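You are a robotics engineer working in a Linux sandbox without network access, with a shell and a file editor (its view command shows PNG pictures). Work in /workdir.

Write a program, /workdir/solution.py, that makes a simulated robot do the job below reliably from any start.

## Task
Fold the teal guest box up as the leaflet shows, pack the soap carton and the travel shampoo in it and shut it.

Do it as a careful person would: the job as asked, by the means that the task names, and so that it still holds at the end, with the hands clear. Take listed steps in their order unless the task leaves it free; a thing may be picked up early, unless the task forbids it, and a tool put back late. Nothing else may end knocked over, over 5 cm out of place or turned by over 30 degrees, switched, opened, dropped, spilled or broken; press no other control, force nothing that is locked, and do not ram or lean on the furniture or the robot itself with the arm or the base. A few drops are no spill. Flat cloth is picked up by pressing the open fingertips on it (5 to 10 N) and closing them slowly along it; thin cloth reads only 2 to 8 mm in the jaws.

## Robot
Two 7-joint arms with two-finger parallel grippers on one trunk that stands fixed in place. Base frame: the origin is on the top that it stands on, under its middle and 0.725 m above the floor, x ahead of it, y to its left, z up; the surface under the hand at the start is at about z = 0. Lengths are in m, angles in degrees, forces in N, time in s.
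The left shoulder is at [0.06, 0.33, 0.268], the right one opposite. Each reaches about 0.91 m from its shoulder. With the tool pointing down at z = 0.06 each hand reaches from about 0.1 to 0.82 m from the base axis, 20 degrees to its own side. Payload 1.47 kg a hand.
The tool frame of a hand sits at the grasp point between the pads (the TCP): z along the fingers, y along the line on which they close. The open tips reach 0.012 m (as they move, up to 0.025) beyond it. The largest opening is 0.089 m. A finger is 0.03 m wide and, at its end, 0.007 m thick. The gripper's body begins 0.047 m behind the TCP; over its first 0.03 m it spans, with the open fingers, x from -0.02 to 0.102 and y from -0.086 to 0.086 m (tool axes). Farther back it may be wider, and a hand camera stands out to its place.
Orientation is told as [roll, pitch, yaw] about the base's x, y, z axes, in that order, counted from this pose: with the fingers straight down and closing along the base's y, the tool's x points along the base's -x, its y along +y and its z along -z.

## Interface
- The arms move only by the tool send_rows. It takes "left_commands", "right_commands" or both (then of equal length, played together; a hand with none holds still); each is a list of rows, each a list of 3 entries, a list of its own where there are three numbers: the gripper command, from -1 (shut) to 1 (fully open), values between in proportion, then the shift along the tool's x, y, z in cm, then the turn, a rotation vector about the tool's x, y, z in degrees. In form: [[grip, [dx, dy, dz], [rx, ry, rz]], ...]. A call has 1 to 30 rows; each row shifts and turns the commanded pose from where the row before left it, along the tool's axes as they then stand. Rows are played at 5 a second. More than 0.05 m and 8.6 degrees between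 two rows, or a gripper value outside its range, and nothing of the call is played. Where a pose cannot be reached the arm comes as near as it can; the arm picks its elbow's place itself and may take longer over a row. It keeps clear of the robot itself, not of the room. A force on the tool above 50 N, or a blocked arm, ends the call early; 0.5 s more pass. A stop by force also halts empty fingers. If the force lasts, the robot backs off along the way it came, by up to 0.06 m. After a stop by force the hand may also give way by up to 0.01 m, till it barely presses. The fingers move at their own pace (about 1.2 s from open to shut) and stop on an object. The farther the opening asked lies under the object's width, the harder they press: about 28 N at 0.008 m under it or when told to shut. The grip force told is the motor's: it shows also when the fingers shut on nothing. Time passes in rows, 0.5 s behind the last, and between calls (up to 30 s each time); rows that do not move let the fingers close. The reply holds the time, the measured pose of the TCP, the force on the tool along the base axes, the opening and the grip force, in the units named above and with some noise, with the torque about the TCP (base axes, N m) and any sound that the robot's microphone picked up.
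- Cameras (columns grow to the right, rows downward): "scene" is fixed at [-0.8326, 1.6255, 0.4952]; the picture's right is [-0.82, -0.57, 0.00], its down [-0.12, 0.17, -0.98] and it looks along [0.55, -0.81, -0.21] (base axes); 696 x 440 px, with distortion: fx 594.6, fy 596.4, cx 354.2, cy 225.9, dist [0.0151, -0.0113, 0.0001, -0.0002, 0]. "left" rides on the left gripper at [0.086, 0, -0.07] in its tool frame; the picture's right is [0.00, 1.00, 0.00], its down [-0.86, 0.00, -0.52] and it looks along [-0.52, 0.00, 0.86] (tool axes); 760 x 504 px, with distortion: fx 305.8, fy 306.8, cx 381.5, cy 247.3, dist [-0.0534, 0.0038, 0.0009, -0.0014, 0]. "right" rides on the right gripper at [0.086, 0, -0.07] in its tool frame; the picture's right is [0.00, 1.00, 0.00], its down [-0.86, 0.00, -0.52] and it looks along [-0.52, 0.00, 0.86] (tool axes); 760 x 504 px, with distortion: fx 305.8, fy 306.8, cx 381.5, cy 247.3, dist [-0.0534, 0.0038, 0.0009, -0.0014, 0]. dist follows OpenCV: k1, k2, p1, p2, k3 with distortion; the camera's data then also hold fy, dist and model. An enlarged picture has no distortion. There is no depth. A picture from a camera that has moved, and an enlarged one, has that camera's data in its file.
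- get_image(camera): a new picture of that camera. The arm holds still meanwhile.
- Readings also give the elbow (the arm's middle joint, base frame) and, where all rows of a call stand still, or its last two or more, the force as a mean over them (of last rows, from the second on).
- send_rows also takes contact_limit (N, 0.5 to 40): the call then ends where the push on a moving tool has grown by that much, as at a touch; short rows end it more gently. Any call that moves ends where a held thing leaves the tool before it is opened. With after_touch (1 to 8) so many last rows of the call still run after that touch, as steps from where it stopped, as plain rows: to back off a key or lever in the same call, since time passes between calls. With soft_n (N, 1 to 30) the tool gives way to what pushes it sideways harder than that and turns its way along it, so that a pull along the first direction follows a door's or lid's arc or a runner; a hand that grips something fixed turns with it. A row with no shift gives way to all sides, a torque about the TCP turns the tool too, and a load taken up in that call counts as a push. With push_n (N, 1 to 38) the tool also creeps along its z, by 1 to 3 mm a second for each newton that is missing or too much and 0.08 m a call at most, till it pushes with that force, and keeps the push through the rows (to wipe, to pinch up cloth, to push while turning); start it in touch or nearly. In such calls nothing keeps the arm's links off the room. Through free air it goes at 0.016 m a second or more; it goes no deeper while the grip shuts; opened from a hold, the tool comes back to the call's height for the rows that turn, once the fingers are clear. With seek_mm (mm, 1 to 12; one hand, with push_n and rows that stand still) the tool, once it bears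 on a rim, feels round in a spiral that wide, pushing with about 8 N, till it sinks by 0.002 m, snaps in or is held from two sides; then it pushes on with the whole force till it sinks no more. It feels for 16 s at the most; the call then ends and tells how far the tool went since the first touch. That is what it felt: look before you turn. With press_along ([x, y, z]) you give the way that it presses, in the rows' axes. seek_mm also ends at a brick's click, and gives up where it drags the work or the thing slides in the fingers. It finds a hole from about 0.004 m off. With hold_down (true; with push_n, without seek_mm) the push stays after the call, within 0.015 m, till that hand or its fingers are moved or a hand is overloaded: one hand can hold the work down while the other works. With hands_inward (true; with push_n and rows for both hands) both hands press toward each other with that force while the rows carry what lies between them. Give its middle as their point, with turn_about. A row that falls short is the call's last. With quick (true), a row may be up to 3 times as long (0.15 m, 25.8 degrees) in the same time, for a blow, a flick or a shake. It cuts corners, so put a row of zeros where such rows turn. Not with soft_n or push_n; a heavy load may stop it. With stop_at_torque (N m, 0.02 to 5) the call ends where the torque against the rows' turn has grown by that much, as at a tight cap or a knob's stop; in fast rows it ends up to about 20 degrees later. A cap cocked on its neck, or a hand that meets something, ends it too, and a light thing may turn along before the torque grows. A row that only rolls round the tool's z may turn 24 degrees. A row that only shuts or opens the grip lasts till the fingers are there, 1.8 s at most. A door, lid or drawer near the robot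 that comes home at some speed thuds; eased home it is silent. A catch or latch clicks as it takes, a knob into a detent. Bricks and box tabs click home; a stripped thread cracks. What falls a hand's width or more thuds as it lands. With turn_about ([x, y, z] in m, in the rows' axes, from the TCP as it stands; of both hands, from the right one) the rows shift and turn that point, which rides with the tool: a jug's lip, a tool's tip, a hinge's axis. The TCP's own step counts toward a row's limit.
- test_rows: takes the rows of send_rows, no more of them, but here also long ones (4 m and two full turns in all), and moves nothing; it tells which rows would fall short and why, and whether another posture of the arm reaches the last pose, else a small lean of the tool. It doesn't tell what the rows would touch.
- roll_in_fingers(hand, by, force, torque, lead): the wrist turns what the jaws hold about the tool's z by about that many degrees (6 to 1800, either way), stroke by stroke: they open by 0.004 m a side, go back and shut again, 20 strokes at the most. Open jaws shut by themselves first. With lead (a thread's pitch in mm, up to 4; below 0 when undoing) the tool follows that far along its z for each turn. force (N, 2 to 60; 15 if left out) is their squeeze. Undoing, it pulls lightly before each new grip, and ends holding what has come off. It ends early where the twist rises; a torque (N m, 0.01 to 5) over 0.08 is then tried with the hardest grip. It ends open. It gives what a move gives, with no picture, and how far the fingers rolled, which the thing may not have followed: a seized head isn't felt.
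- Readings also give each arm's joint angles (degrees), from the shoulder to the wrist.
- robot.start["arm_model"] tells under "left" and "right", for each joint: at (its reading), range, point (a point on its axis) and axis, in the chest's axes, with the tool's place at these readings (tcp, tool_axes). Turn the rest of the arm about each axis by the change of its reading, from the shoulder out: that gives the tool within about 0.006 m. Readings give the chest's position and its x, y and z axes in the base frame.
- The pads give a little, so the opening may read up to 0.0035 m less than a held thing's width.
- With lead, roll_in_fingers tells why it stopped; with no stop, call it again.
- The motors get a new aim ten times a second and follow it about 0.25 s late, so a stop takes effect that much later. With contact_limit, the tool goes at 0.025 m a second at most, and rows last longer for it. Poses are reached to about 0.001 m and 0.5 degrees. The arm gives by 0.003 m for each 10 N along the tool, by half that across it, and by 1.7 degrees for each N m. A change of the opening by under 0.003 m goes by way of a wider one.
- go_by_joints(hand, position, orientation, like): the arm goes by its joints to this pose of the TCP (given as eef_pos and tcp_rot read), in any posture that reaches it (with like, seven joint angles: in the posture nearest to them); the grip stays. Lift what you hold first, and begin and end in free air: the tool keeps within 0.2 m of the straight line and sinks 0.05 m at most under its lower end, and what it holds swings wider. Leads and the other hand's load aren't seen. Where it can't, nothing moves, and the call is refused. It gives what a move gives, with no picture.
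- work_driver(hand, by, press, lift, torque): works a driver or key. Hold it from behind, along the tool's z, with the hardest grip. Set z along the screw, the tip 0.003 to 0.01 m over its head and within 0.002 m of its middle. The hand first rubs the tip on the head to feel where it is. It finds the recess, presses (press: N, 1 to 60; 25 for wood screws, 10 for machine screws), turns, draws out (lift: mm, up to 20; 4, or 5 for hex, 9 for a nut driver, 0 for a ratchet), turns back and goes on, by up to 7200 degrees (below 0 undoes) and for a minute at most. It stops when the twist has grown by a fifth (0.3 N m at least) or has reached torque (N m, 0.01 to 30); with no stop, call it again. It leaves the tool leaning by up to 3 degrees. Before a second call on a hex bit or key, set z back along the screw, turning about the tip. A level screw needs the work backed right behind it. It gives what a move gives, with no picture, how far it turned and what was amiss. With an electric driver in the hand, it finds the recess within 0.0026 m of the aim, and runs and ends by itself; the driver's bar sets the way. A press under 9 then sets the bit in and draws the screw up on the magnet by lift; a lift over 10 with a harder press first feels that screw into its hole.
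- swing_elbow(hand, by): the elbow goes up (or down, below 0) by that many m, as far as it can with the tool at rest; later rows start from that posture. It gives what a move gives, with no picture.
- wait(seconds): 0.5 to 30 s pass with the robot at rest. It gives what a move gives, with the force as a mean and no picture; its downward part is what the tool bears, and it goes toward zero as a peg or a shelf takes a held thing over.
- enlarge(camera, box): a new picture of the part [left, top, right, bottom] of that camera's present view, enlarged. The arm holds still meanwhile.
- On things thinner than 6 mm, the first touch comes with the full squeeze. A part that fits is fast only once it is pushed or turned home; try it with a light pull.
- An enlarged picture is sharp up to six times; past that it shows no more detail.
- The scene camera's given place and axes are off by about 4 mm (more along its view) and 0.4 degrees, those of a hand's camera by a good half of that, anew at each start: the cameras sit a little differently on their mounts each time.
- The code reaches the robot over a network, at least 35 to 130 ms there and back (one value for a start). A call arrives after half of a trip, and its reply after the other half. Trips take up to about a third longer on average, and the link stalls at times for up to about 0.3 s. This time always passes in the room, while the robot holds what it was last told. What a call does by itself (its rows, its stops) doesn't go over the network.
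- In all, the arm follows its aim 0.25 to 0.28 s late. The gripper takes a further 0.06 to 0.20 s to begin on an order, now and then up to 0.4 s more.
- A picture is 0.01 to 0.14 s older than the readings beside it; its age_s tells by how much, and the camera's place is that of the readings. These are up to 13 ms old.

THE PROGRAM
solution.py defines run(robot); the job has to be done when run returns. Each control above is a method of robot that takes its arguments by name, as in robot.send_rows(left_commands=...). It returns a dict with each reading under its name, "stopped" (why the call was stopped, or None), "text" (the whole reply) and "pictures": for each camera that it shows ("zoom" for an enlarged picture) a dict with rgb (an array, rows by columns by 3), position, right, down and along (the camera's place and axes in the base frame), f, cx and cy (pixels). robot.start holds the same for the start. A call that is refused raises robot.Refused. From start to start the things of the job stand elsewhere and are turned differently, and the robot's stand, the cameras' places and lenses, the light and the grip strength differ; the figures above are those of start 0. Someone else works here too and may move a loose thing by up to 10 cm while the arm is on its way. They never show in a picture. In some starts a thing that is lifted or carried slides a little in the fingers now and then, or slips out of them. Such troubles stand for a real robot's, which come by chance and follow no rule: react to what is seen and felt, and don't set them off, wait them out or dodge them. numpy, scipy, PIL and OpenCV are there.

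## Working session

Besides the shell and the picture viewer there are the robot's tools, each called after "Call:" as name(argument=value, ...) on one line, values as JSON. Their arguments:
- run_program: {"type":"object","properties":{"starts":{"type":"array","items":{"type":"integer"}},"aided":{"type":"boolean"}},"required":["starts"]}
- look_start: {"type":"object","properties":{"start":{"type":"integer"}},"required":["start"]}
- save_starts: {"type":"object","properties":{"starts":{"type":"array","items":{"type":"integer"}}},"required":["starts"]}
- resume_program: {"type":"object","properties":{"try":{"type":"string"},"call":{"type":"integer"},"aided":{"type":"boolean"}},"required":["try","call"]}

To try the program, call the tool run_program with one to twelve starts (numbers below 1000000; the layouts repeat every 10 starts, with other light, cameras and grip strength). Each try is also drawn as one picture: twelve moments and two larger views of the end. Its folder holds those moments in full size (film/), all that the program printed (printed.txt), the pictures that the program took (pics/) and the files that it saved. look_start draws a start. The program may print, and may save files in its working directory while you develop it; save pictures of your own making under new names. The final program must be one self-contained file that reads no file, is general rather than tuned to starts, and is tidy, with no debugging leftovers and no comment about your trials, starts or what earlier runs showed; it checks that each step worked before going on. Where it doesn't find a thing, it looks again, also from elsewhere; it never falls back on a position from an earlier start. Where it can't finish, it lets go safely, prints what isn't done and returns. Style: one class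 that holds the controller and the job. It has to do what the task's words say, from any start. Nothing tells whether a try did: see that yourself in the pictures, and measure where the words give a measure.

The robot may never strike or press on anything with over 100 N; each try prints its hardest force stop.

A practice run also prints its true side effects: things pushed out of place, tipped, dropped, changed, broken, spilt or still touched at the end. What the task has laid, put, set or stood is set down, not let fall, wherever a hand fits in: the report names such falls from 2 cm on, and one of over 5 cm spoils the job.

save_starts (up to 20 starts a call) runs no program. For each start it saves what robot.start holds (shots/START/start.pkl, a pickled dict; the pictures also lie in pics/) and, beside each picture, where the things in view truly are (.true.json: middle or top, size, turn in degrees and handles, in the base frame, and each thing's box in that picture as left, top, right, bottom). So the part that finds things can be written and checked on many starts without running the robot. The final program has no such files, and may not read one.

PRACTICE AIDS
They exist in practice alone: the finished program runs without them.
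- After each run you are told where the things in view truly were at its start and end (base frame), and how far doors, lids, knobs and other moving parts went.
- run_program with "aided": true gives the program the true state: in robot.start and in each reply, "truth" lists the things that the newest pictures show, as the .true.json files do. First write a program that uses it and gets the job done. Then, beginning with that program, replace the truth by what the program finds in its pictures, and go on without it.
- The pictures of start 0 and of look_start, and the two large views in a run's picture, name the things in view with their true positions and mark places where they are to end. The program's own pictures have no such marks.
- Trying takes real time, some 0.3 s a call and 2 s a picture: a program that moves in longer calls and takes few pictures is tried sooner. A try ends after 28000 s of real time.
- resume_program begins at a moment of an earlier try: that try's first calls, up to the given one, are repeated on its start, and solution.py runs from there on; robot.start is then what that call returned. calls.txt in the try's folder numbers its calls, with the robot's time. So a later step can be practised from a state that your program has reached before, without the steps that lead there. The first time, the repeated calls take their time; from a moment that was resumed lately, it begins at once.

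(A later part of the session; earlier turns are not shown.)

```bash
cd /workdir/dev; cat src/20_card.py src/30_look.py src/40_flat.py
```

```text
    # ------------------------------------------------------------------ the box's shape

    def at(self, u, v, z=0.0):
        return self.centre + self.axes @ np.array([u, v, z]) / 1000

    def set_frame(self, centre, yaw):
        self.centre, self.axes = np.array([centre[0], centre[1], 0.0]), turn(Z, yaw)

    def placements(self, folds):
        """For each panel, the turn and the shift that take it from the flat blank to its folded place."""
        placed = {None: (np.eye(3), np.zeros(3))}
        for name, panel in BLANK.items():
            frame, origin = placed[panel.parent]
            step = turn(np.cross(panel.out, Z), folds[name])
            placed[name] = frame @ step, origin + frame @ (panel.crease - step @ panel.crease)
        return placed

    def corners(self):
        """All corners of all panels, in metres from the box's middle along its own axes."""
        placed = self.placements(self.folds)
        return np.vstack([panel.outline @ placed[name][0].T + placed[name][1] for name, panel in BLANK.items()]) / 1000

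    def swung(self, pose, name, degrees):
        """A pose carried along by a panel as it folds on by `degrees`."""
        frame, origin = self.placements(self.folds)[BLANK[name].parent]
        pivot = self.at(*(frame @ BLANK[name].crease + origin))
        step = turn(self.axes @ frame @ np.cross(BLANK[name].out, Z), degrees)
        return Pose(pivot + step @ (pose.tip - pivot), step @ pose.axes, pose.gap)

    def on_panel(self, name, point, axes=np.eye(3), folds=None):
        """A pose given on the flat blank, where its panel takes it; `folds` overrides some angles."""
        frame, origin = self.placements({**self.folds, **(folds or {})})[name]
        return Pose(self.at(*(frame @ point + origin)), self.axes @ frame @ axes, 0.0)

    def lies_flat(self, name):
        return name is None or (self.folds[name] < 5 and self.lies_flat(BLANK[name].parent))

    def on_flat_card(self, points):
        """Whether each point lies well inside the big panels that are flat on the table."""
        u, v, _ = (1000 * (points - self.centre) @ self.axes).T
        nearest = -90 if self.lies_flat("front") else -35
        inside = (abs(u) < 65) & (v > nearest) & (v < 255)
        for side in (1, -1):
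            if self.lies_flat(("inner", side)):
                inside |= (side * u > 0) & (side * u < 185) & (abs(v) < 35)
        return inside

    def flat_spots(self):
        spots = np.array([self.at(u, v, CARD) for u in range(-180, 181, 20) for v in range(-85, 251, 15)])
        return spots[self.on_flat_card(spots)]

    # ------------------------------------------------------------------ looking

    def check_box(self, hand):
        """Looks at the box just before touching it, and gives the step up if it has been moved."""
        before = [self.at(u, v) for u in (-150, 150) for v in (-100, 100)]
        self.look(hand)
        after = [self.at(u, v) for u in (-150, 150) for v in (-100, 100)]
        if np.linalg.norm(np.subtract(after, before), axis=1).max() > 0.015:
            raise Failed("the box is not where it was")

    def check_item(self, hand, name):
        centre, yaw = self.items[name]
        self.look(hand)
        turned = wrap(2 * (self.items[name][1] - yaw)) / 2
        self.items[name] = self.items[name][0], yaw + turned
        if np.linalg.norm(self.items[name][0] - centre) > 0.025 or abs(turned) > 15:
            raise Failed(f"the {name} is not where it was")

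    def overview(self, hand):
        pose = Pose(np.array([0.31, self.centre[1], 0.25]), tool(X), OPEN)
        self.make_room(hand, pose.tip)
        self.travel(hand, pose, 0.25)
        self.look(hand)

    def survey(self):
        for place, camera in (((0.3, 0.16, 0.24), lambda side: X), ((0.29, 0.14, 0.21), lambda side: side * Y)):
            for hand in sorted(HANDS, key=lambda hand: SIDE[hand] * self.aim[hand].tip[1]):
                pose = Pose(np.array(place) * [1, SIDE[hand], 1], tool(camera(SIDE[hand])), OPEN)
                self.travel(hand, pose, self.aim[hand].tip[2])
            for hand in HANDS:
                self.look(hand)
        for hand in HANDS:
            if self.room[hand] > 0.6:
                self.travel(hand, Pose(np.array([0.29, SIDE[hand] * 0.48, 0.26]), tool(X), OPEN), 0.26)
                self.look(hand)

    # ------------------------------------------------------------------ creasing the flat blank

    def drag(self, shift):
        """One stroke with open fingertips pressed on the blank, which follows them only part of the way."""
        spots, plans = self.flat_spots(), []
        for share in (1.0, 0.7, 0.4):
            stroke = share * unit(shift) * min(np.linalg.norm(shift) / DRAG_FOLLOWS, 0.17)
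            for hand in HANDS:
                axes = tool(SIDE[hand] * Y + X)
                stays_on = np.all([self.on_flat_card(spots + slip * stroke + across * axes[:, 1])
                                   for slip in (0, 1 - DRAG_FOLLOWS) for across in (-0.04, 0.04)], axis=0)
                ease = np.minimum(self.ease(hand, spots), self.ease(hand, spots + stroke))
                off_middle = np.linalg.norm(spots - self.at(0, 50), axis=1)
                merit = np.minimum(ease, 0.01) + 0.02 * share - 0.03 * off_middle + stays_on
                plans.append((merit.max(), hand, Pose(spots[merit.argmax()] + Z * 0.01, axes, OPEN), stroke))
        _, hand, start, stroke = max(plans, key=lambda plan: plan[0])
        self.make_room(hand, start.tip, start.tip + stroke)
        self.travel(hand, lifted(start, 0.09), 0.08, then=[start, start._replace(tip=start.tip + stroke)])
        self.check_box(hand)
        self.move(hand, start)
        self.touch_down(hand)
        self.move(hand, self.shifted(hand, -Z * 0.005), self.shifted(hand, stroke - Z * 0.005), speed=0.025)
        self.centre = self.centre + DRAG_FOLLOWS * stroke
        self.rise(hand, 0.1)
        self.look(hand)

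    def crease(self, name):
        """A point under the crease of a flap that lies on the table, the way out, and the flap's length."""
        panel = BLANK[name]
        out = self.axes @ panel.out
        beside_notch = (-20 if out[1] > 0 else 20) * (name == "front")
        return (self.at(panel.crease[0] + beside_notch, panel.crease[1]), out,
                np.max((panel.outline - panel.crease) @ panel.out) / 1000)

    def levering_spots(self, name):
        """The hand that levers a flap up, where it starts, and the spots in line where the other may hold."""
        crease, out, length = self.crease(name)
        hand = "left" if out[1] > 0 else "right"
        return hand, crease + out * (length + FINGER / 2 + 0.006), crease - np.outer([0.15, 0.11, 0.07], out)

    def first_handle(self):
        """The flap that is easiest to raise as a handle, and the shift of the blank that this needs, if any."""
        steps = np.arange(-0.4, 0.401, 0.01)
        shifts = np.array([(x, y, 0.0) for x in steps for y in steps])
        lengths, plans = np.linalg.norm(shifts, axis=1), []
        front = self.centre[0] + (self.corners() @ self.axes.T)[:, 0].max()
        for name in ("front", ("back ear", 1), ("back ear", -1)):
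            if name == "front" and abs(wrap(heading(self.axes[:, 0]) - 90)) > 75:
                continue
            hand, start, held = self.levering_spots(name)
            ease = np.minimum.reduce([self.ease(hand, start + shifts), self.ease(hand, self.crease(name)[0] + shifts),
                                      self.ease(OTHER[hand], held[-1] + shifts),
                                      max(FRONT_LIMIT, front) - front - shifts[:, 0] + 0.01])
            merit = np.minimum(ease, 0.02) - 0.06 * lengths + 0.02 * (name == "front")
            near_enough = ease[lengths.argmin()] > min(ease[merit.argmax()] - 0.015, -0.003)
            plans.append((merit.max(), name, None if near_enough else shifts[merit.argmax()]))
        return max(plans, key=lambda plan: plan[0])[1:]

    def holding_spot(self, name):
        hand, _, held = self.levering_spots(name)
        held = held[self.on_flat_card(held)]
        return held[np.minimum(self.ease(OTHER[hand], held), 0.0).argmax()]

    def pusher_poses(self, name, places):
        """The pushing hand with its fingertips' inner edge at each (reach from the crease, height)."""
        crease, out, _ = self.crease(name)
        hand, start, _ = self.levering_spots(name)
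        along = np.cross(Z, out)
        away = along * np.sign(np.dot(along, start - self.shoulder(hand)))
        upright = turn(np.cross(Z, away), np.clip(-400 * self.ease(hand, start), 0, 12)) @ tool(out)
        holder, poses = np.dot(crease - self.holding_spot(name), out), []
        for reach, height in places:
            most = 28 if reach >= 0 else min(28, max(0, heading([-reach, height]) - 4))
            axes = turn(along, np.clip((0.13 - holder - reach - FINGER / 2) / 0.0017, 0, most)) @ upright
            poses.append(Pose(crease + out * reach + Z * height + axes[:, 0] * FINGER / 2, axes, 0.0))
        return poses

    def pushing_path(self, name, angle):
        """Where the pusher starts, and its way under a lifted flap and over with it to `angle`."""
        length = self.crease(name)[2]
        radius, half = length - 0.02, CARD / 2000
        angles = np.linspace(90, angle, 2 + int((angle - 90) / 10))
        poses = self.pusher_poses(name, [(length + 0.006, 0.006), (length * cosd(35), 0.012),
                                         (length * cosd(62), length * sind(62) - 0.009)]
                                  + [(radius * cosd(a) + half * sind(a), radius * sind(a) + half * (1 - cosd(a)))
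                                     for a in angles])
        if name == "front":
            aside = SIDE[self.levering_spots(name)[0]] * 0.098 * self.axes[:, 0]
            poses[4:] = [pose._replace(tip=pose.tip + aside) for pose in poses[4:]]
        return poses[0], poses[1:]

    def lever(self, hand, name):
        """Presses the fingertips against a flat flap's cut edge and swings it up by friction."""
        _, out, length = self.crease(name)
        self.touch_down(hand, floor=-0.002)
        if self.press_against(hand, -out, 0.022):
            radius = length - PRELOAD
            arc = self.pusher_poses(name, [(radius * cosd(a), radius * sind(a)) for a in np.r_[0:20:1.5, 20:65:3]])
            offset = self.aim[hand].tip - arc[0].tip
            self.play({hand: [pose._replace(tip=pose.tip + offset) for pose in arc[1:]]})
            self.move(hand, *self.pusher_poses(name, [(length * 0.8, length), (length + 0.01, length * 0.7)]), speed=0.1)
        self.rise(hand, 0.03)

    def fold_flap(self, name, angle):
        """Shut fingers lift a flap off the table, get under it and push it over; the other hand holds the blank."""
        hand, start, _ = self.levering_spots(name)
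        holder, length = OTHER[hand], self.crease(name)[2]
        outside, over = self.pushing_path(name, angle)
        self.make_room(hand, start)
        self.travel(hand, lifted(outside, 0.07), 0.07, then=[outside, *over])
        self.check_box(hand)
        outside, over = self.pushing_path(name, angle)
        if np.linalg.norm(self.aim[holder].tip - self.holding_spot(name)) > 0.01:
            self.hold_down(holder, self.holding_spot(name), tool(SIDE[holder] * Y))
        self.move(hand, outside)
        if self.folds[name] < 12:
            self.lever(hand, name)
            self.move(hand, outside, speed=0.1)
        if not self.move(hand, *over, over[-1], over[-1], speed=0.05):
            self.peek('pushed', holder)  #dbg
            self.move(hand, *over[-2:1:-1], speed=0.08)
        self.move(hand, *self.pusher_poses(name, [(length * 0.8, length * 0.8)]), lifted(outside, 0.07), speed=0.12)
        self.true_up(hand)
        self.folds[name] = springs_back_to(angle)
        self.look(hand)

    def crease_till_it_stays(self, name, fold):
        """Creases a flap with `fold(name, angle)`, a little farther each time, till it rests high enough."""
        angle, least, most = CREASES[kind(name)]

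        def once():
            nonlocal angle
            fold(name, angle)
            if least - 20 < self.folds[name] < least:
                angle = min(angle + (least + 4 - self.folds[name]) / 0.6, 178)

        self.repeat(once, lambda: self.folds[name] >= least, f"the {kind(name)} flap does not stay up", tries=5)

    def pinch(self, hand, pose, then=(), gap=0.05):
        """Comes down along the fingers over a standing flap and shuts on it."""
        above = Pose(pose.tip - pose.axes[:, 2] * 0.06, pose.axes, gap)
        self.travel(hand, above, max(0.08, above.tip[2]), then=[pose, *then])
        self.check_box(hand)
        self.move(hand, pose._replace(gap=gap), speed=0.1)
        self.grip_card(hand)

    def grip_card(self, hand):
        self.set_gap(hand, 0.0)
        if self.width(hand) < 0.0008:
            raise Failed("the fingers missed the card")
        if self.force(hand)[2] > 3:
            self.move(hand, self.shifted(hand, min(self.force(hand)[2] * 0.0003, 0.005) * Z))

    def let_go(self, hand, gap=0.035, flap=None):
        """Opens and draws back. An upright `flap` is first led back towards its resting angle."""
        if flap:
            self.move(hand, self.swung(self.aim[hand], flap, self.resting_lean(flap)), spin=25)
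        self.set_gap(hand, gap)
        self.move(hand, self.shifted(hand, -self.aim[hand].axes[:, 2] * 0.06), speed=0.12)

    def resting_lean(self, name):
        return np.clip(self.folds[name] - 90, -25, 0)

    def carried_poses(self, grasp, centre, yaw):
        """The hand's poses that slide the blank to a new place, keeping it behind the table's front."""
        corners, swing = self.corners(), wrap(yaw - heading(self.axes[:, 0]))
        tip, axes = self.axes.T @ (grasp.tip - self.centre), self.axes.T @ grasp.axes
        options = []
        for by in (swing, swing - 360 * np.sign(swing)):
            end = centre + turn(Z, yaw) @ tip
            poses = []
            for share in np.linspace(0, 1, 3 + int(abs(by) / 10))[1:]:
                frame = turn(Z, yaw - by * (1 - share))
                middle = (1 - share) * self.at(0, 70) + share * (centre + turn(Z, yaw) @ Y * 0.07)
                place = middle + frame @ (tip - Y * 0.07)
                place[0] -= max(0.0, place[0] + ((corners - tip) @ frame.T)[:, 0].max() - FRONT_LIMIT) * (share < 1)
                poses.append(Pose(place + Z * 0.001, frame @ axes, 0.0))
            options.append(poses[:-1] + [poses[-1]._replace(tip=end + Z * 0.001)])
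        return options

    def handle_grasps(self, name):
        if name == "front":
            places, along = [self.at(u, -HALF_V, 29) for u in (-55, 0, 55)], self.axes[:, 0]
        else:
            places, along = [self.at(name[1] * 88.5, 85, 25)], self.axes[:, 1]
        return [(hand, Pose(place, tool(camera), 0.0)) for hand in HANDS for place in places for camera in (along, -along)]

    def carry(self, name, x):
        """Takes a raised flap in the fingers and slides the blank by it to `x`, the lid towards the robot."""
        centre, plans = np.array([x, self.work_y, 0.0]), []
        for hand in HANDS:
            self.rise(hand, 0.08)
        for hand, grasp in self.handle_grasps(name):
            for poses in self.carried_poses(grasp, centre, 90):
                poses = [self.swung(grasp, name, self.resting_lean(name)), grasp] + poses
                merit = self.ease(hand, [pose.tip for pose in poses]).min()
                if merit > -0.05 and len(poses) < 26:
                    merit = min(merit, -self.best_posture(hand, poses)[0])
                else:
                    merit -= 1
                plans.append((min(merit, 0.01) - 0.0003 * len(poses), hand, poses))
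        merit, hand, poses = max(plans, key=lambda plan: plan[0])
        self.log('   <carry', hand, merit, len(poses))  #dbg
        self.make_room(hand, *[pose.tip for pose in poses])
        self.pinch(hand, poses[0], poses[1:], gap=0.06)
        raised = self.aim[hand].tip[2] - poses[0].tip[2]
        self.move(hand, *[lifted(pose, raised) for pose in poses[1:]], lifted(poses[-1], raised - 0.001), speed=0.08, spin=25)
        self.set_frame(centre, 90)
        self.let_go(hand, 0.05, name if name == "front" else None)
        self.look(hand)

    def stands_at(self, x, within=0.012):
        return (np.linalg.norm(self.centre[:2] - [x, self.work_y]) < within
                and abs(wrap(heading(self.axes[:, 0]) - 90)) < 300 * within)

    def raise_a_handle(self):
        """One step towards a creased front wall: drag the blank, raise a flap, or turn the blank by one."""
        for ear in (("back ear", 1), ("back ear", -1)):
            if self.folds[ear] > 40 and self.folds["front"] < 12 and not self.stands_at(FLAT_WORK, 0.025):
                return self.carry(ear, FLAT_WORK)
        name, shift = self.first_handle()
        if shift is not None and not self.stands_at(FLAT_WORK, 0.025):
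            return self.drag(shift)
        if name == "front" or self.stands_at(FLAT_WORK, 0.025):
            return self.crease_till_it_stays("front", self.fold_flap)
        self.fold_flap(name, 108)

    def crease_front_wall(self):
        self.repeat(self.raise_a_handle, lambda: self.folds["front"] >= CREASES["front"][1],
                    "the front wall could not be raised", tries=12)

    def bring_to(self, x):
        self.repeat(lambda: self.carry("front", x), lambda: self.stands_at(x), "the blank could not be slid into place")

    def front_grasp(self, side):
        return Pose(self.at(side * 60, -HALF_V, 29), tool(side * self.axes[:, 0]), 0.0)

    def sweep_front_ear(self, name, angle):
        """One hand holds the front wall upright while the other creases its ear right round against it."""
        side, poses = name[1], []
        hand, holder = HANDS[side < 0], HANDS[side > 0]
        upright, lean = self.front_grasp(-side), self.resting_lean("front")
        self.make_room(holder, upright.tip)
        self.pinch(holder, self.swung(upright, "front", lean), [upright])
        self.move(holder, self.swung(self.aim[holder], "front", -lean), spin=25)
        for reached in np.linspace(min(self.folds[name], 70) - 15, angle, 16):
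            along, normal = np.array([cosd(reached), sind(reached)]), np.array([sind(reached), -cosd(reached)])
            u, v = np.array([88.5, -HALF_V]) + 27 * along + stand_off(normal) * normal
            poses.append(Pose(self.at(side * u, v, 20), tool(side * self.axes[:, 0]), 0.0))
        back = [pose for pose in poses[-2::-1] if np.dot(pose.tip - self.at(side * 112, 0), side * self.axes[:, 0]) < 0]
        back.append(Pose(self.at(side * 128, -38, 20), poses[0].axes, 0.0))
        self.travel(hand, poses[0], 0.08, then=poses + back)
        self.move(hand, *poses[1:], speed=0.06)
        self.peek('swept', hand)  #dbg
        self.move(hand, *back, speed=0.06)
        self.rise(hand, 0.08)
        self.folds[name] = springs_back_to(angle)
        if self.folds["front ear", -side] > 60:
            self.move(holder, self.shifted(holder, X * (BOX_WORK - self.centre[0])), speed=0.06)
            self.centre[0] = BOX_WORK
        self.let_go(holder, 0.04, "front")
        self.look(holder)

    def crease_front_ears(self):
        self.bring_to(FRONT_WORK)
        for side in (1, -1):
            self.crease_till_it_stays(("front ear", side), self.sweep_front_ear)

    def inner_grasp(self, side, reach, outer, height, tilt=0.0, gap=0.0):
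        """A pose along a standing inner wall, `height` above the point `reach` up the outer wall at the angle `outer`."""
        axes = turn(self.axes[:, 1], -side * tilt) @ tool(-self.axes[:, 1])
        foot = self.at(side * (HALF_U + reach * cosd(outer)), 0, CARD / 2 + reach * sind(outer))
        return Pose(foot - axes[:, 2] * height / 1000, axes, gap)

    def move_both(self, stations, speed):
        return self.play({hand: self.line(self.aim[hand], [self.inner_grasp(SIDE[hand], *station) for station in stations],
                                          speed, 20) for hand in HANDS})

    def crease_rims(self):
        """Both hands raise the side flaps, clamp each inner wall and its narrow rim together, and bend them at the rim."""
        top, deep, tilt = self.rim_plan  #dbg
        raised = np.degrees(np.arccos(62.7 * cosd(top) / WALL))
        for hand in HANDS:
            self.rise(hand, 0.09)
        for hand in HANDS:
            grasps = [self.inner_grasp(SIDE[hand], *station) for station in ((72, 0, 14, 0, OPEN), (63, top, 14), (WALL, 5, 1, tilt))]
            self.travel(hand, lifted(grasps[0], 0.075), 0.09, then=grasps)
        self.check_box(hand)
        self.move_both([(72, 0, 14, 0, OPEN)], 0.1)
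        self.move_both([(63, 0, 14, 0, 0.04)] + [(63, 0, 14)] * 3, 0.05)
        if min(self.width(hand) for hand in HANDS) < 0.0008:
            raise Failed("the fingers missed an inner wall")
        self.move_both([(62.7, outer, 14) for outer in np.linspace(5, top, 10)], 0.04)
        self.peek('raised', hand)  #dbg
        self.move_both([(62.7, top, 14, 0, 0.011)] * 3 + [(WALL, raised, deep, 0, 0.011)] * 2, 0.03)
        self.peek('slid', hand)  #dbg
        self.move_both([(WALL, raised, deep)] * 4, 0.03)
        self.peek('clamped', hand)  #dbg
        bending = [(WALL, raised + (5 - raised) * share, deep + (1.5 - deep) * share, tilt * share) for share in np.linspace(0, 1, 13)]
        for part in (bending[1:5], bending[5:9], bending[9:]):  #dbg
            self.move_both(part + part[-1:], 0.03); self.peek('bent', hand)  #dbg
        self.move_both([(WALL, 14, 1.5, tilt / 2), (WALL, 24, 1.5)] + [(WALL, 24, 1.5, 0, 0.05)] * 2, 0.05)
        self.play({hand: self.line(self.aim[hand], [self.shifted(hand, Z * 0.075 - SIDE[hand] * 0.01 * self.axes[:, 0])], 0.1)
                   for hand in HANDS})
        for side in (1, -1):
            self.folds.update({("outer", side): 24.0, ("rim", side): 50.0, ("inner", side): 40.0})
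        self.look("left")
        self.look("right")

    def crease_side_flaps(self):
        for side in (1, -1):
            for flap in ("back ear", "inner"):
                self.bring_to(BOX_WORK)
                self.crease_till_it_stays((flap, side), self.fold_flap)
        self.crease_rims()
```

```bash
cd /workdir/dev; cat src/50_walls.py src/60_items.py
```

```text
    # ------------------------------------------------------------------ setting up the walls

    def ear_grasp(self, side, wall, lean, camera):
        """A pinch on a back ear with the back wall at the angle `wall` and the hand leaning forward."""
        tip = self.on_panel(("back ear", side), [side * 114.5, 85.3, CARD / 2], folds={"back": wall, ("back ear", side): 90}).tip
        return Pose(tip, turn(self.axes[:, 0], lean) @ tool(camera * self.axes[:, 1]), 0.0)

    def raise_back(self, side):
        """Swings the back wall up by its ears, hand over hand. The hand opposite `side` keeps hold."""
        first, second = HANDS[side < 0], HANDS[side > 0]
        start = np.clip(self.folds["back"], 0, 40)
        lower = [self.ear_grasp(side, wall, wall - 5, 1) for wall in np.linspace(start, 45, 10)]
        upper = [self.ear_grasp(-side, wall, wall - 63, -1) for wall in np.linspace(45, 90, 10)]
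        self.make_room(first, self.at(0, 0))
        self.pinch(first, lower[0], lower, gap=0.035)
        self.move(first, *lower[1:], spin=20)
        self.folds.update(back=45.0, lid=-50.0)
        self.pinch(second, upper[0], upper, gap=0.035)
        self.let_go(first)
        self.rise(first, 0.12)
        self.move(second, *upper[1:], spin=20)
        self.folds.update(back=89.0, lid=-40.0)

    def straddle(self, side, outer, lean, gap):
        """A pose over a side wall, given the outer fingertip's place (u, z) and the lean outward."""
        half = 500 * gap
        tip = self.at(side * (outer[0] - half * cosd(lean)), 0, outer[1] + half * sind(lean))
        return Pose(tip, turn(self.axes[:, 1], side * lean) @ tool(-self.axes[:, 1]), gap)

    def side_grasp(self, side, gap):
        """Low over a finished side wall."""
        return self.straddle(side, (HALF_U - 2.35, 12), 0, 0.0)._replace(gap=gap)

    def roll_side(self, side):
        """One finger raises the outer wall; the other presses the inner wall down till its tabs lock."""
        hand, raising = HANDS[side < 0], []
        for angle in np.linspace(12, 89, 14):
            lean = np.interp(angle, [12, 60], [15, 28])
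            slope = max(angle, 90 - lean)
            u = HALF_U + WALL * cosd(angle) - 11 * cosd(slope) + 1.0
            z = CARD / 2 + WALL * sind(angle) - 11 * sind(slope)
            raising.append(self.straddle(side, (u, max(z, 3)), lean, OPEN))
        entry = [self.straddle(side, place, 15, OPEN) for place in ((172, 85), (172, 30), (160, 3))]
        closing = [self.straddle(side, (93, z), lean, gap) for z, lean, gap in
                   ((55, 33, OPEN), (55, 33, 0.046), (50, 16, 0.043), (43, 0, 0.039), (32, 0, 0.026), (22, 0, 0.02), (12, 0, 0.02))]
        self.travel(hand, entry[0], 0.09, then=entry[1:] + raising + closing)
        self.move(hand, *entry[1:], speed=0.08)
        self.move(hand, *raising, speed=0.04)
        self.move(hand, *closing[:2], closing[1], speed=0.04, spin=20)
        self.peek('outer up', hand)  #dbg
        for pose in closing[2:]:  #dbg
            if self.move(hand, pose, pose, speed=0.03, spin=20): break  #dbg
            self.peek('closing', hand)  #dbg
        self.move(hand, *[self.side_grasp(side, 0.012)] * 3, speed=0.03)
        self.peek('nearly', hand)  #dbg
        self.move(hand, *[self.side_grasp(side, self.lock_gap)] * 4, speed=0.03)
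        self.centre = self.centre + self.axes[:, 0] * (self.axes[:, 0] @ (self.measured(hand).tip - self.side_grasp(side, 0).tip))
        self.peek('shut', hand)  #dbg
        self.lock_trials(hand, side)  #dbg
        self.folds.update({("outer", side): 90.0, ("rim", side): 90.0, ("inner", side): 90.0})

    def set_up_walls(self):
        side = 1 if self.work_y >= 0 else -1
        first, second = HANDS[side < 0], HANDS[side > 0]
        self.raise_back(side)
        self.roll_side(side)
        self.let_go(second)
        self.roll_side(-side)
        for hand in (second, first):
            self.let_go(hand, 0.03)
        self.look(second)

    # ------------------------------------------------------------------ soap and shampoo

    def item_grasp(self, name, camera, lean):
        """A grasp across an item's width with the camera over one end, the hand leaning towards an end."""
        centre, yaw = self.items[name]
        along = turn(Z, yaw) @ X
        tip = centre + along * 0.02 * np.sign(lean) * (abs(lean) >= 30)
        height = 0.011 if lean == 0 else 0.003 + FINGER / 2 * abs(sind(lean))
        return Pose(np.r_[tip[:2], height], turn(np.cross(Z, along), lean) @ tool(camera * along), ITEMS[name][1] + 0.026)

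    def easiest_grasp(self, name):
        """The hand, and the camera's end and the lean as `item_grasp` takes them."""
        ways = [(hand, camera, lean) for hand in HANDS for camera in (1, -1) for lean in (0, 15, -15, 30, -30, 42, -42, 52, -52)]
        across = {hand: np.linalg.norm((self.items[name][0] - self.shoulder(hand))[:2]) for hand in HANDS}
        plans = []
        for way in sorted(ways, key=lambda way: abs(way[2]) + 100 * across[way[0]] + 100 * ((name, way) in self.no_good)):
            hand, grasp = way[0], self.item_grasp(name, *way[1:])
            poses = [drawn_back(grasp, 0.08), grasp]
            merit = min(0.7 - across[hand], *(self.body_clearance(pose) - 0.012 for pose in poses))
            if merit > -0.015:
                merit = min(merit, 0.004 - self.best_posture(hand, poses)[0])
            else:
                merit -= 1
            if merit > -0.03:
                self.make_room(hand, grasp.tip)
                merit -= 0.5 * (not all(self.reachable(hand, pose) for pose in poses))
            self.log('   <way', name, way, round(merit, 3))  #dbg
            plans.append((merit - 0.05 * ((name, way) in self.no_good), way))
            if plans[-1][0] > 0:
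                break
        return max(plans)[1]

    def pick(self, name):
        """Lifts an item. Returns the hand, the grasp and its lean."""
        hand, camera, lean = self.easiest_grasp(name)
        grasp = self.item_grasp(name, camera, lean)
        self.log('   <pick', name, hand, camera, lean)  #dbg
        self.make_room(hand, grasp.tip)
        try:
            self.travel(hand, drawn_back(grasp, 0.08), 0.1, then=[grasp])
        except Failed:
            self.no_good.append((name, (hand, camera, lean)))
            raise
        self.check_item(hand, name)
        grasp = self.item_grasp(name, camera, lean)
        self.move(hand, drawn_back(grasp, 0.045), grasp, speed=0.08)
        self.set_gap(hand, ITEMS[name][1] - 0.01)
        self.move(hand, lifted(drawn_back(self.aim[hand], 0.04), 0.01), speed=0.1)
        self.check_held(hand, name)
        return hand, grasp, lean

    def check_held(self, hand, name):
        if self.width(hand) < ITEMS[name][1] - 0.007:
            raise Failed(f"the {name} is not in the fingers")

    def set_down(self, name, hand, pose, height):
        """Carries the held item at `height` to where the hand's pose is `pose`, and lets go once it stands."""
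        pose = pose._replace(gap=self.aim[hand].gap)
        self.make_room(hand, pose.tip)
        self.travel(hand, lifted(pose, height - pose.tip[2]), height, then=[pose])
        self.check_held(hand, name)
        self.peek('held', hand)  #dbg
        self.touch_down(hand, floor=pose.tip[2] - 0.004, speed=0.025)
        if self.measured(hand).tip[2] > pose.tip[2] + 0.008:
            raise Failed(f"the {name} met something on its way down")
        self.set_gap(hand, ITEMS[name][1] + 0.006)
        self.items[name] = np.r_[pose.tip[:2], ITEMS[name][2] / 2], heading(pose.axes[:, 0])
        self.rise(hand, 0.1)
        self.look(hand)

    def put_aside(self, name, hand, grasp):
        """Sets the held item down beside the work place, where nothing else lies."""
        taken = [(corner, 0.07) for corner in self.centre + self.corners() @ self.axes.T]
        taken += [(spot, 0.09) for spot in self.flat_spots()]
        taken += [(self.items[other][0], 0.14) for other in ITEMS if other != name]
        plans = []
        for y in np.arange(0.345, max(0.35, self.room[hand] - 0.1), 0.06):
            for bearing in (90, -90, 50, -50):
                x = 0.06 + np.sqrt(max(0.23 ** 2 - (y - 0.33) ** 2, 0.0)) - 0.015 * cosd(bearing)
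                place = np.array([x, SIDE[hand] * y, grasp.tip[2]])
                pose = Pose(place, turn(Z, bearing - heading(grasp.axes[:, 0])) @ grasp.axes, grasp.gap)
                free = min(np.linalg.norm((place - spot)[:2]) - margin for spot, margin in taken)
                crowding = self.best_posture(hand, [lifted(pose, 0.05), pose, lifted(pose, 0.09)])[0]
                plans.append((min(free, 0.0) - max(crowding, 0.0) - 0.02 * y - 0.005 * cosd(bearing), pose))
        self.set_down(name, hand, max(plans, key=lambda plan: plan[0])[1], 0.06)

    def in_the_way(self, name):
        return abs(self.items[name][0][1]) < 0.33

    def clear_place(self):
        for name in ITEMS:
            self.repeat(lambda: self.put_aside(name, *self.pick(name)[:2]), lambda: not self.in_the_way(name),
                        f"the {name} could not be put aside")

    def packed(self, name):
        u, v, _ = 1000 * self.axes.T @ (self.items[name][0] - self.centre)
        return abs(u) < 60 and abs(v) < 30

    def pack_one(self, name):
        hand, grasp, lean = self.pick(name)
        if lean:
            return self.put_aside(name, hand, grasp)
        others = [self.axes[:, 0] @ (self.items[other][0] - self.centre) for other in ITEMS if self.packed(other)]
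        side = -np.sign(others[0]) if others else SIDE[hand]
        place = self.at(side * (55 - 500 * ITEMS[name][1]), 1.5, CARD + 1000 * grasp.tip[2])
        self.set_down(name, hand, Pose(place, tool(-self.axes[:, 1]), 0.0), 0.09)

    def pack(self):
        for name in ITEMS:
            self.repeat(lambda: self.pack_one(name), lambda: self.packed(name), f"the {name} could not be packed", tries=5)
```

```bash
cd /workdir/dev; cat src/70_lid.py src/80_job.py src/90_dbg.py e.py
```

```text
    # ------------------------------------------------------------------ the lid

    def lid_lean(self):
        """How far the lid leans forward from upright."""
        return self.folds["back"] + self.folds["lid"] - 90

    def leaning(self, lean, tuck=0.0):
        return {"lid": 90 - self.folds["back"] + lean, "tuck": tuck}

    def tuck_grasp(self, side, lean=HELD, tuck=0.0):
        outward = 10 if self.room[HANDS[side < 0]] > 0.55 else 5
        axes = tool(side * X, -Y * cosd(outward) - side * X * sind(outward))
        return self.on_panel("tuck", [side * 57, 259, CARD / 2], axes, self.leaning(lean, tuck))

    def take_lid(self, side):
        """A finger behind the tuck flap's edge stands the lid up; then the hand pinches the flap."""
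        hand, grasp, poses = HANDS[side < 0], self.tuck_grasp(side), []
        for lean in np.linspace(min(self.lid_lean(), -10) - 7, 0, 8):
            gap = np.interp(lean, [-25, 0], [OPEN, 0.03])
            along = side * np.interp(lean, [-40, 0], [0 if self.room[hand] < 0.55 else 45, 45])
            edge = self.on_panel("tuck", [along, 284, 0], folds=self.leaning(lean)).tip
            poses.append(Pose(edge - self.axes[:, 1] * gap / 2 - Z * 0.023, tool(side * self.axes[:, 0]), gap))
        poses.append(grasp._replace(gap=0.02))
        self.make_room(hand, poses[0].tip, grasp.tip)
        self.travel(hand, poses[0], poses[0].tip[2] + 0.05, then=poses)
        self.move(hand, *poses[1:], speed=0.06)
        self.grip_card(hand)
        self.folds.update(self.leaning(HELD))

    def sweep_wing(self, name, angle):
        """Creases a wing of the held lid right round against it; past square the hand turns with it."""
        side, poses = name[1], []
        hand, hinge = HANDS[side < 0], self.on_panel("lid", [side * 82.5, 192, CARD / 2])
        outward, up, forward = (hinge.axes * [side, 1, 1]).T
        for reached in np.linspace(min(self.folds[name], 70) - 15, angle, 18):
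            along = outward * cosd(reached) + forward * sind(reached)
            normal = outward * sind(reached) - forward * cosd(reached)
            axes = tool(outward if reached < 90 else normal, -up)
            poses.append(Pose(hinge.tip + (30 * along + stand_off(normal @ axes[:, :2]) * normal) / 1000, axes, 0.0))
        outside = Pose(hinge.tip + outward * 0.06 + forward * 0.03, poses[0].axes, 0.0)
        self.travel(hand, poses[0], 0.18, then=poses)
        self.move(hand, *poses[1:], speed=0.06, spin=30)
        self.peek('swept', hand)  #dbg
        back = [pose for pose in poses[-2::-1] if np.dot(pose.axes[:, 0], outward) < 0.999]
        self.move(hand, *back, outside, speed=0.06, spin=30)
        self.rise(hand, 0.18)
        self.folds[name] = springs_back_to(angle)
        self.look(hand)

    def crease_lid_flaps(self):
        side = 1 if self.work_y >= 0 else -1
        first, second = HANDS[side < 0], HANDS[side > 0]
        self.overview(first)
        self.take_lid(side)
        self.crease_till_it_stays(("wing", -side), self.sweep_wing)
        creasing = [self.tuck_grasp(-side, HELD - (48 + HELD) * share, 86 * share) for share in np.linspace(0, 1, 10)]
        self.pinch(second, creasing[0], creasing, gap=0.035)
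        self.let_go(first)
        self.crease_till_it_stays(("wing", side), self.sweep_wing)
        self.make_room(second, creasing[-1].tip)
        self.move(second, *creasing[1:], creasing[-1], creasing[-1], speed=0.06, spin=20)
        self.peek('tuck', second)  #dbg
        self.move(second, self.tuck_grasp(-side, -42, 65), self.tuck_grasp(-side, -36, 45), speed=0.06, spin=20)
        self.let_go(second, 0.05)
        self.folds.update(self.leaning(-36, 44))
        self.overview(first)

    def lid_presser(self, side, lean):
        """Shut fingers behind the lid, or on it once it leans forward."""
        axes = turn(self.axes[:, 1], side * 12) @ tool(-self.axes[:, 1])
        if lean < 0:
            touch = self.on_panel("lid", [side * 50, 231, 0], folds=self.leaning(lean)).tip - Z * 0.02
        else:
            touch = self.on_panel("lid", [side * 50, 211, 0], folds=self.leaning(lean)).tip
        return Pose(touch + self.axes[:, 1] * FINGER / 2, axes, 0.0)

    def tuck_pusher(self, side, tuck):
        """Shut fingers whose narrow side meets the tuck flap's edge, with the lid ajar."""
        edge = self.on_panel("tuck", [side * 45, 284, 0], folds=self.leaning(AJAR, tuck)).tip
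        lean = np.clip(38 - (tuck + AJAR - 90), 0, 25)
        axes = turn(self.axes[:, 1], side * 12) @ turn(self.axes[:, 0], -lean) @ tool(self.axes[:, 1])
        overlap = min(0.014, edge[2] - 0.0635)
        return Pose(edge - axes[:, 0] * FINGER / 2 + axes[:, 2] * overlap, axes, 0.0)

    def shut_lid(self):
        """One hand lowers the lid; the other bends the tuck flap in behind the front wall."""
        side = 1 if self.work_y >= 0 else -1
        presser, pusher = HANDS[side < 0], HANDS[side > 0]
        lowering = [self.lid_presser(side, lean) for lean in np.linspace(min(self.lid_lean(), 0) - 10, AJAR, 14)]
        waiting = Pose(self.at(-side * 170, -110, 140), tool(self.axes[:, 1]), 0.0)
        self.travel(pusher, waiting, 0.14)
        self.travel(presser, lowering[0], 0.24, then=lowering + [self.lid_presser(side, 90)])
        self.move(presser, *lowering[1:], speed=0.06)
        self.folds.update(self.leaning(AJAR, self.folds["tuck"]))
        self.look(presser)
        bending = [self.tuck_pusher(-side, tuck) for tuck in np.linspace(self.folds["tuck"], 110, 12)]
        before = bending[0]._replace(tip=bending[0].tip - self.axes[:, 1] * 0.008)
        self.travel(pusher, before, 0.14, then=bending)
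        self.move(pusher, *bending, bending[-1], speed=0.03, spin=20)
        self.peek('bent', presser)  #dbg
        self.move(presser, *[self.lid_presser(side, lean) for lean in (62, 66, 69)], speed=0.03)
        self.peek('entered', presser)  #dbg
        self.move(pusher, self.shifted(pusher, -self.axes[:, 1] * 0.02 + Z * 0.01), speed=0.05)
        self.rise(pusher, 0.1)
        self.move(presser, *[self.lid_presser(side, lean) for lean in (76, 82, 87, 92)], speed=0.025, contact_limit=6)
        self.peek('pressed', presser)  #dbg
        self.rise(presser, 0.1)
        self.folds.update(self.leaning(90, 90))
        self.move(pusher, waiting)
        self.park(pusher)
        self.overview(presser)

    # ------------------------------------------------------------------ the job

    def repeat(self, action, done, trouble, tries=3):
        """Does `action` till `done()` holds, and stands back for a new look after each mishap."""
        for _ in range(tries):
            if done():
                return
            try:
                action()
            except Failed as mishap:
                print(f"Trying again: {mishap}.")
                self.recover()
        if not done():
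            raise GiveUp(trouble)

    def recover(self):
        for hand in HANDS:
            self.resync(hand)
            if 0.0008 < self.width(hand) < 0.01:
                self.set_gap(hand, 0.035)
            self.rise(hand, 0.1)

    def steps(self):
        return [("find the box, the soap and the shampoo", self.survey),
                ("clear the work place", self.clear_place),
                ("crease the front wall", self.crease_front_wall),
                ("crease the front ears", self.crease_front_ears),
                ("crease the back ears and the inner walls", self.crease_side_flaps),
                ("set up and lock the walls", self.set_up_walls),
                ("pack the soap and the shampoo", self.pack),
                ("crease the lid's flaps", self.crease_lid_flaps),
                ("shut the lid", self.shut_lid)]
    # ---- dev only
    def dbg_init(self):
        import time, pickle
        np.set_printoptions(precision=4, suppress=True, linewidth=200)
        self.t0 = time.time(); self.shots = []; self.truth = {}; self.verbose = True
        self.scene = self.robot.start.get('pictures', {}).get('scene'); self.press = ''
        job = self
        class Count:
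            def __init__(s, r): s.r = r; s.start = r.start; s.Refused = r.Refused; s.n = 0
            def __getattr__(s, k):
                f = getattr(s.r, k)
                def g(**kw):
                    s.n += 1; r = f(**kw); job.note(r); return r
                return g
        self.robot = Count(self.robot); self.note(self.robot.start)
    def note(self, r):
        if 'clock' not in r: return
        for t in r.get('truth', []): self.truth[t['name'].replace('teal guest box ', '')] = t
        for l in r.get('text', '').split('\n'):
            if l.startswith('hardest press') and l != self.press: self.press = l; print('!!!!', l)
    def dbg_row(self, paths, options):
        import time, sys
        f = sys._getframe(1); names = []
        while f and len(names) < 3:
            if f.f_code.co_name not in ('play', 'move', '<lambda>', 'run'): names.append(f.f_code.co_name)
            f = f.f_back
            if f and f.f_code.co_name == 'run': break
        for h in paths:
            m = self.measured(h, self.aim[h].gap); e = 1000 * (m.tip - self.aim[h].tip)
            ea = np.degrees(np.linalg.norm(Rotation.from_matrix(m.axes.T @ self.aim[h].axes).as_rotvec()))
            loc = '' if self.centre is None else np.round(1000 * self.axes.T @ (m.tip - self.centre), 1)
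            c = self.crowding(h, self.joints(h))
            self.log(f"[{self.robot.n} {self.reply['clock']:.0f}s] {'<'.join(names)} {h[0]} p={m.tip.round(3)} b={loc} e={e.round(1)}/{ea:.0f} F={self.reply[h+'_ft_force']} w={1000*self.width(h):.1f}"
                  + (f" CROWD{c.argmax()}={c.max():.3f}" if c.max() > 0.004 and c.argmax() < 9 else '') + f" j={self.joints(h).round().astype(int)}" , (self.reply['stopped'] or '').replace('the force on the tool changed by as much as was asked', 'touch').split(';')[0].split('(the read')[0][11:90],
                  *[l for l in self.reply['text'].split('\n') if any(w in l for w in ('sound', 'short', 'heard', 'click'))])
    def log(self, *a):
        t = ' '.join(str(x) for x in a)
        with open('log.txt', 'a') as f: f.write(t + '\n')
        if '<test' not in t and ('blocked' in t or 'short' in t or 'its limit' in t or 'click' in t): print(t[:50], t[-70:])
    def true_box(self):
        if FAKE: return
        t = self.truth['teal guest box']; self.set_frame(t['centre'], t['yaw'])
        for k, n in (('soap', 'soap carton'), ('shampoo', 'travel shampoo')):
            if n in self.truth: self.items[k] = np.array(self.truth[n]['centre']), self.truth[n]['yaw']
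        names = {'front wall': 'front', 'back wall': 'back', 'lid': 'lid', 'tuck flap': 'tuck'}
        for w, s in (('left', -1), ('right', 1)):
            for a, b in (('front ear',) * 2, ('back ear',) * 2, ('outer wall', 'outer'), ('wall top', 'rim'), ('inner wall', 'inner'), ('lid wing', 'wing')): names[w + ' ' + a] = (b, s)
        for n, k in names.items():
            if n in self.truth: self.folds[k] = self.truth[n]['now']
    def look(self, hand):
        import sys
        f = sys._getframe(1); tag = f.f_code.co_name
        if tag in ('check_box', 'check_item', 'overview'): tag += '<' + f.f_back.f_code.co_name
        self.peek(tag, hand); self.true_box()
    def peek(self, tag, cam):
        import pickle, os
        r = self.robot.get_image(camera=cam); c = dict(r['pictures'][cam]); rgb = c.pop('rgb')
        os.makedirs('looks', exist_ok=True)
        cv2.imwrite(f'looks/{self.robot.n:03d}.png', rgb[..., ::-1], [cv2.IMWRITE_PNG_COMPRESSION, 1])
        pickle.dump(dict(tag=tag, hand=cam, cam=c, truth=r.get('truth'), known=dict(self.truth), centre=self.centre, axes=self.axes, folds=dict(self.folds), items=dict(self.items),
                         poses={h: tuple(self.measured(h)) for h in HANDS}, joints={h: self.joints(h) for h in HANDS}), open(f'looks/{self.robot.n:03d}.pkl', 'wb'))
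        self.angles(r, tag)
    def true_folds(self):
        keep = self.centre, self.axes, dict(self.folds), dict(self.items); self.true_box(); f = self.folds
        self.centre, self.axes, self.folds, self.items = keep
        return f
    def lock_trials(self, hand, side):
        def locked():
            self.set_gap(hand, 0.026); self.peek('opened', hand); f = self.true_folds()
            good = FAKE or min(f['rim', side], f['inner', side], f['outer', side]) > 70 and f['rim', side] + f['inner', side] + f['outer', side] > 265
            if good: self.set_gap(hand, 0.0055); self.peek('holding', hand)
            return good
        if locked(): return print('LOCK', side)
        self.set_gap(hand, 0.0); self.peek('low pinch', hand)
        if locked(): return print('LOCK by low pinch', side)
        self.move(hand, lifted(self.aim[hand], 0.01)); self.set_gap(hand, 0.0055); self.move(hand, lifted(self.aim[hand], -0.012), speed=0.01); self.peek('pulled', hand)
        if locked(): return print('LOCK by pull', side)
        print('NO LOCK'); raise GiveUp('no lock')
    def angles(self, r, tag=''):
        o = []
        for t in sorted(r.get('truth', []), key=lambda t: t['name']):
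            n = t['name'].split()
            if 'now' in t and abs(t['now']) > 1.5: o.append(''.join(w[0] for w in n[3:]).upper() + ('g' if n[-1] == 'wing' else '') + f"={t['now']:.0f}")
            if t['name'] == 'teal guest box': o.insert(0, f"box={t['centre']} yaw={t['yaw']} tilt={t['tilt']}")
        self.log(f'   <{self.robot.n}> {tag}:', ' '.join(o))
import os, re, sys, traceback
def run(robot):
    m = re.search(r'start(\d+)', os.getcwd()); start = int(m[1]) if m else 0
    CREASES['front'] = (166, 76, 100)
    CREASES['front ear'] = (168, 70, 100); CREASES['wing'] = (166, 75, 100); CREASES['back ear'] = (161, 78, 100)
    j = Job(robot); j.true_box()
    *j.rim_plan, g = {7: (62, -1, 15, 6), 17: (62, 1, 15, 5), 27: (62, -3, 15, 6.5), 37: (50, -1, 15, 4), 47: (72, -1, 15, 6), 57: (62, -1, 17, 3),
                      2: (62, 0, 12, 5), 12: (62, -2, 16, 6)}.get(start, (62, -1, 15, 5))
    j.lock_gap = g / 1000
    CREASES['inner'] = (97, 30, 80)
    try:
        for what, f in j.steps():
            f(); j.log('   <%d> DONE' % j.robot.n, what); last = what
    except Exception as e:
        j.log(traceback.format_exc()); print('FAILED', what, j.robot.n, repr(e))
```

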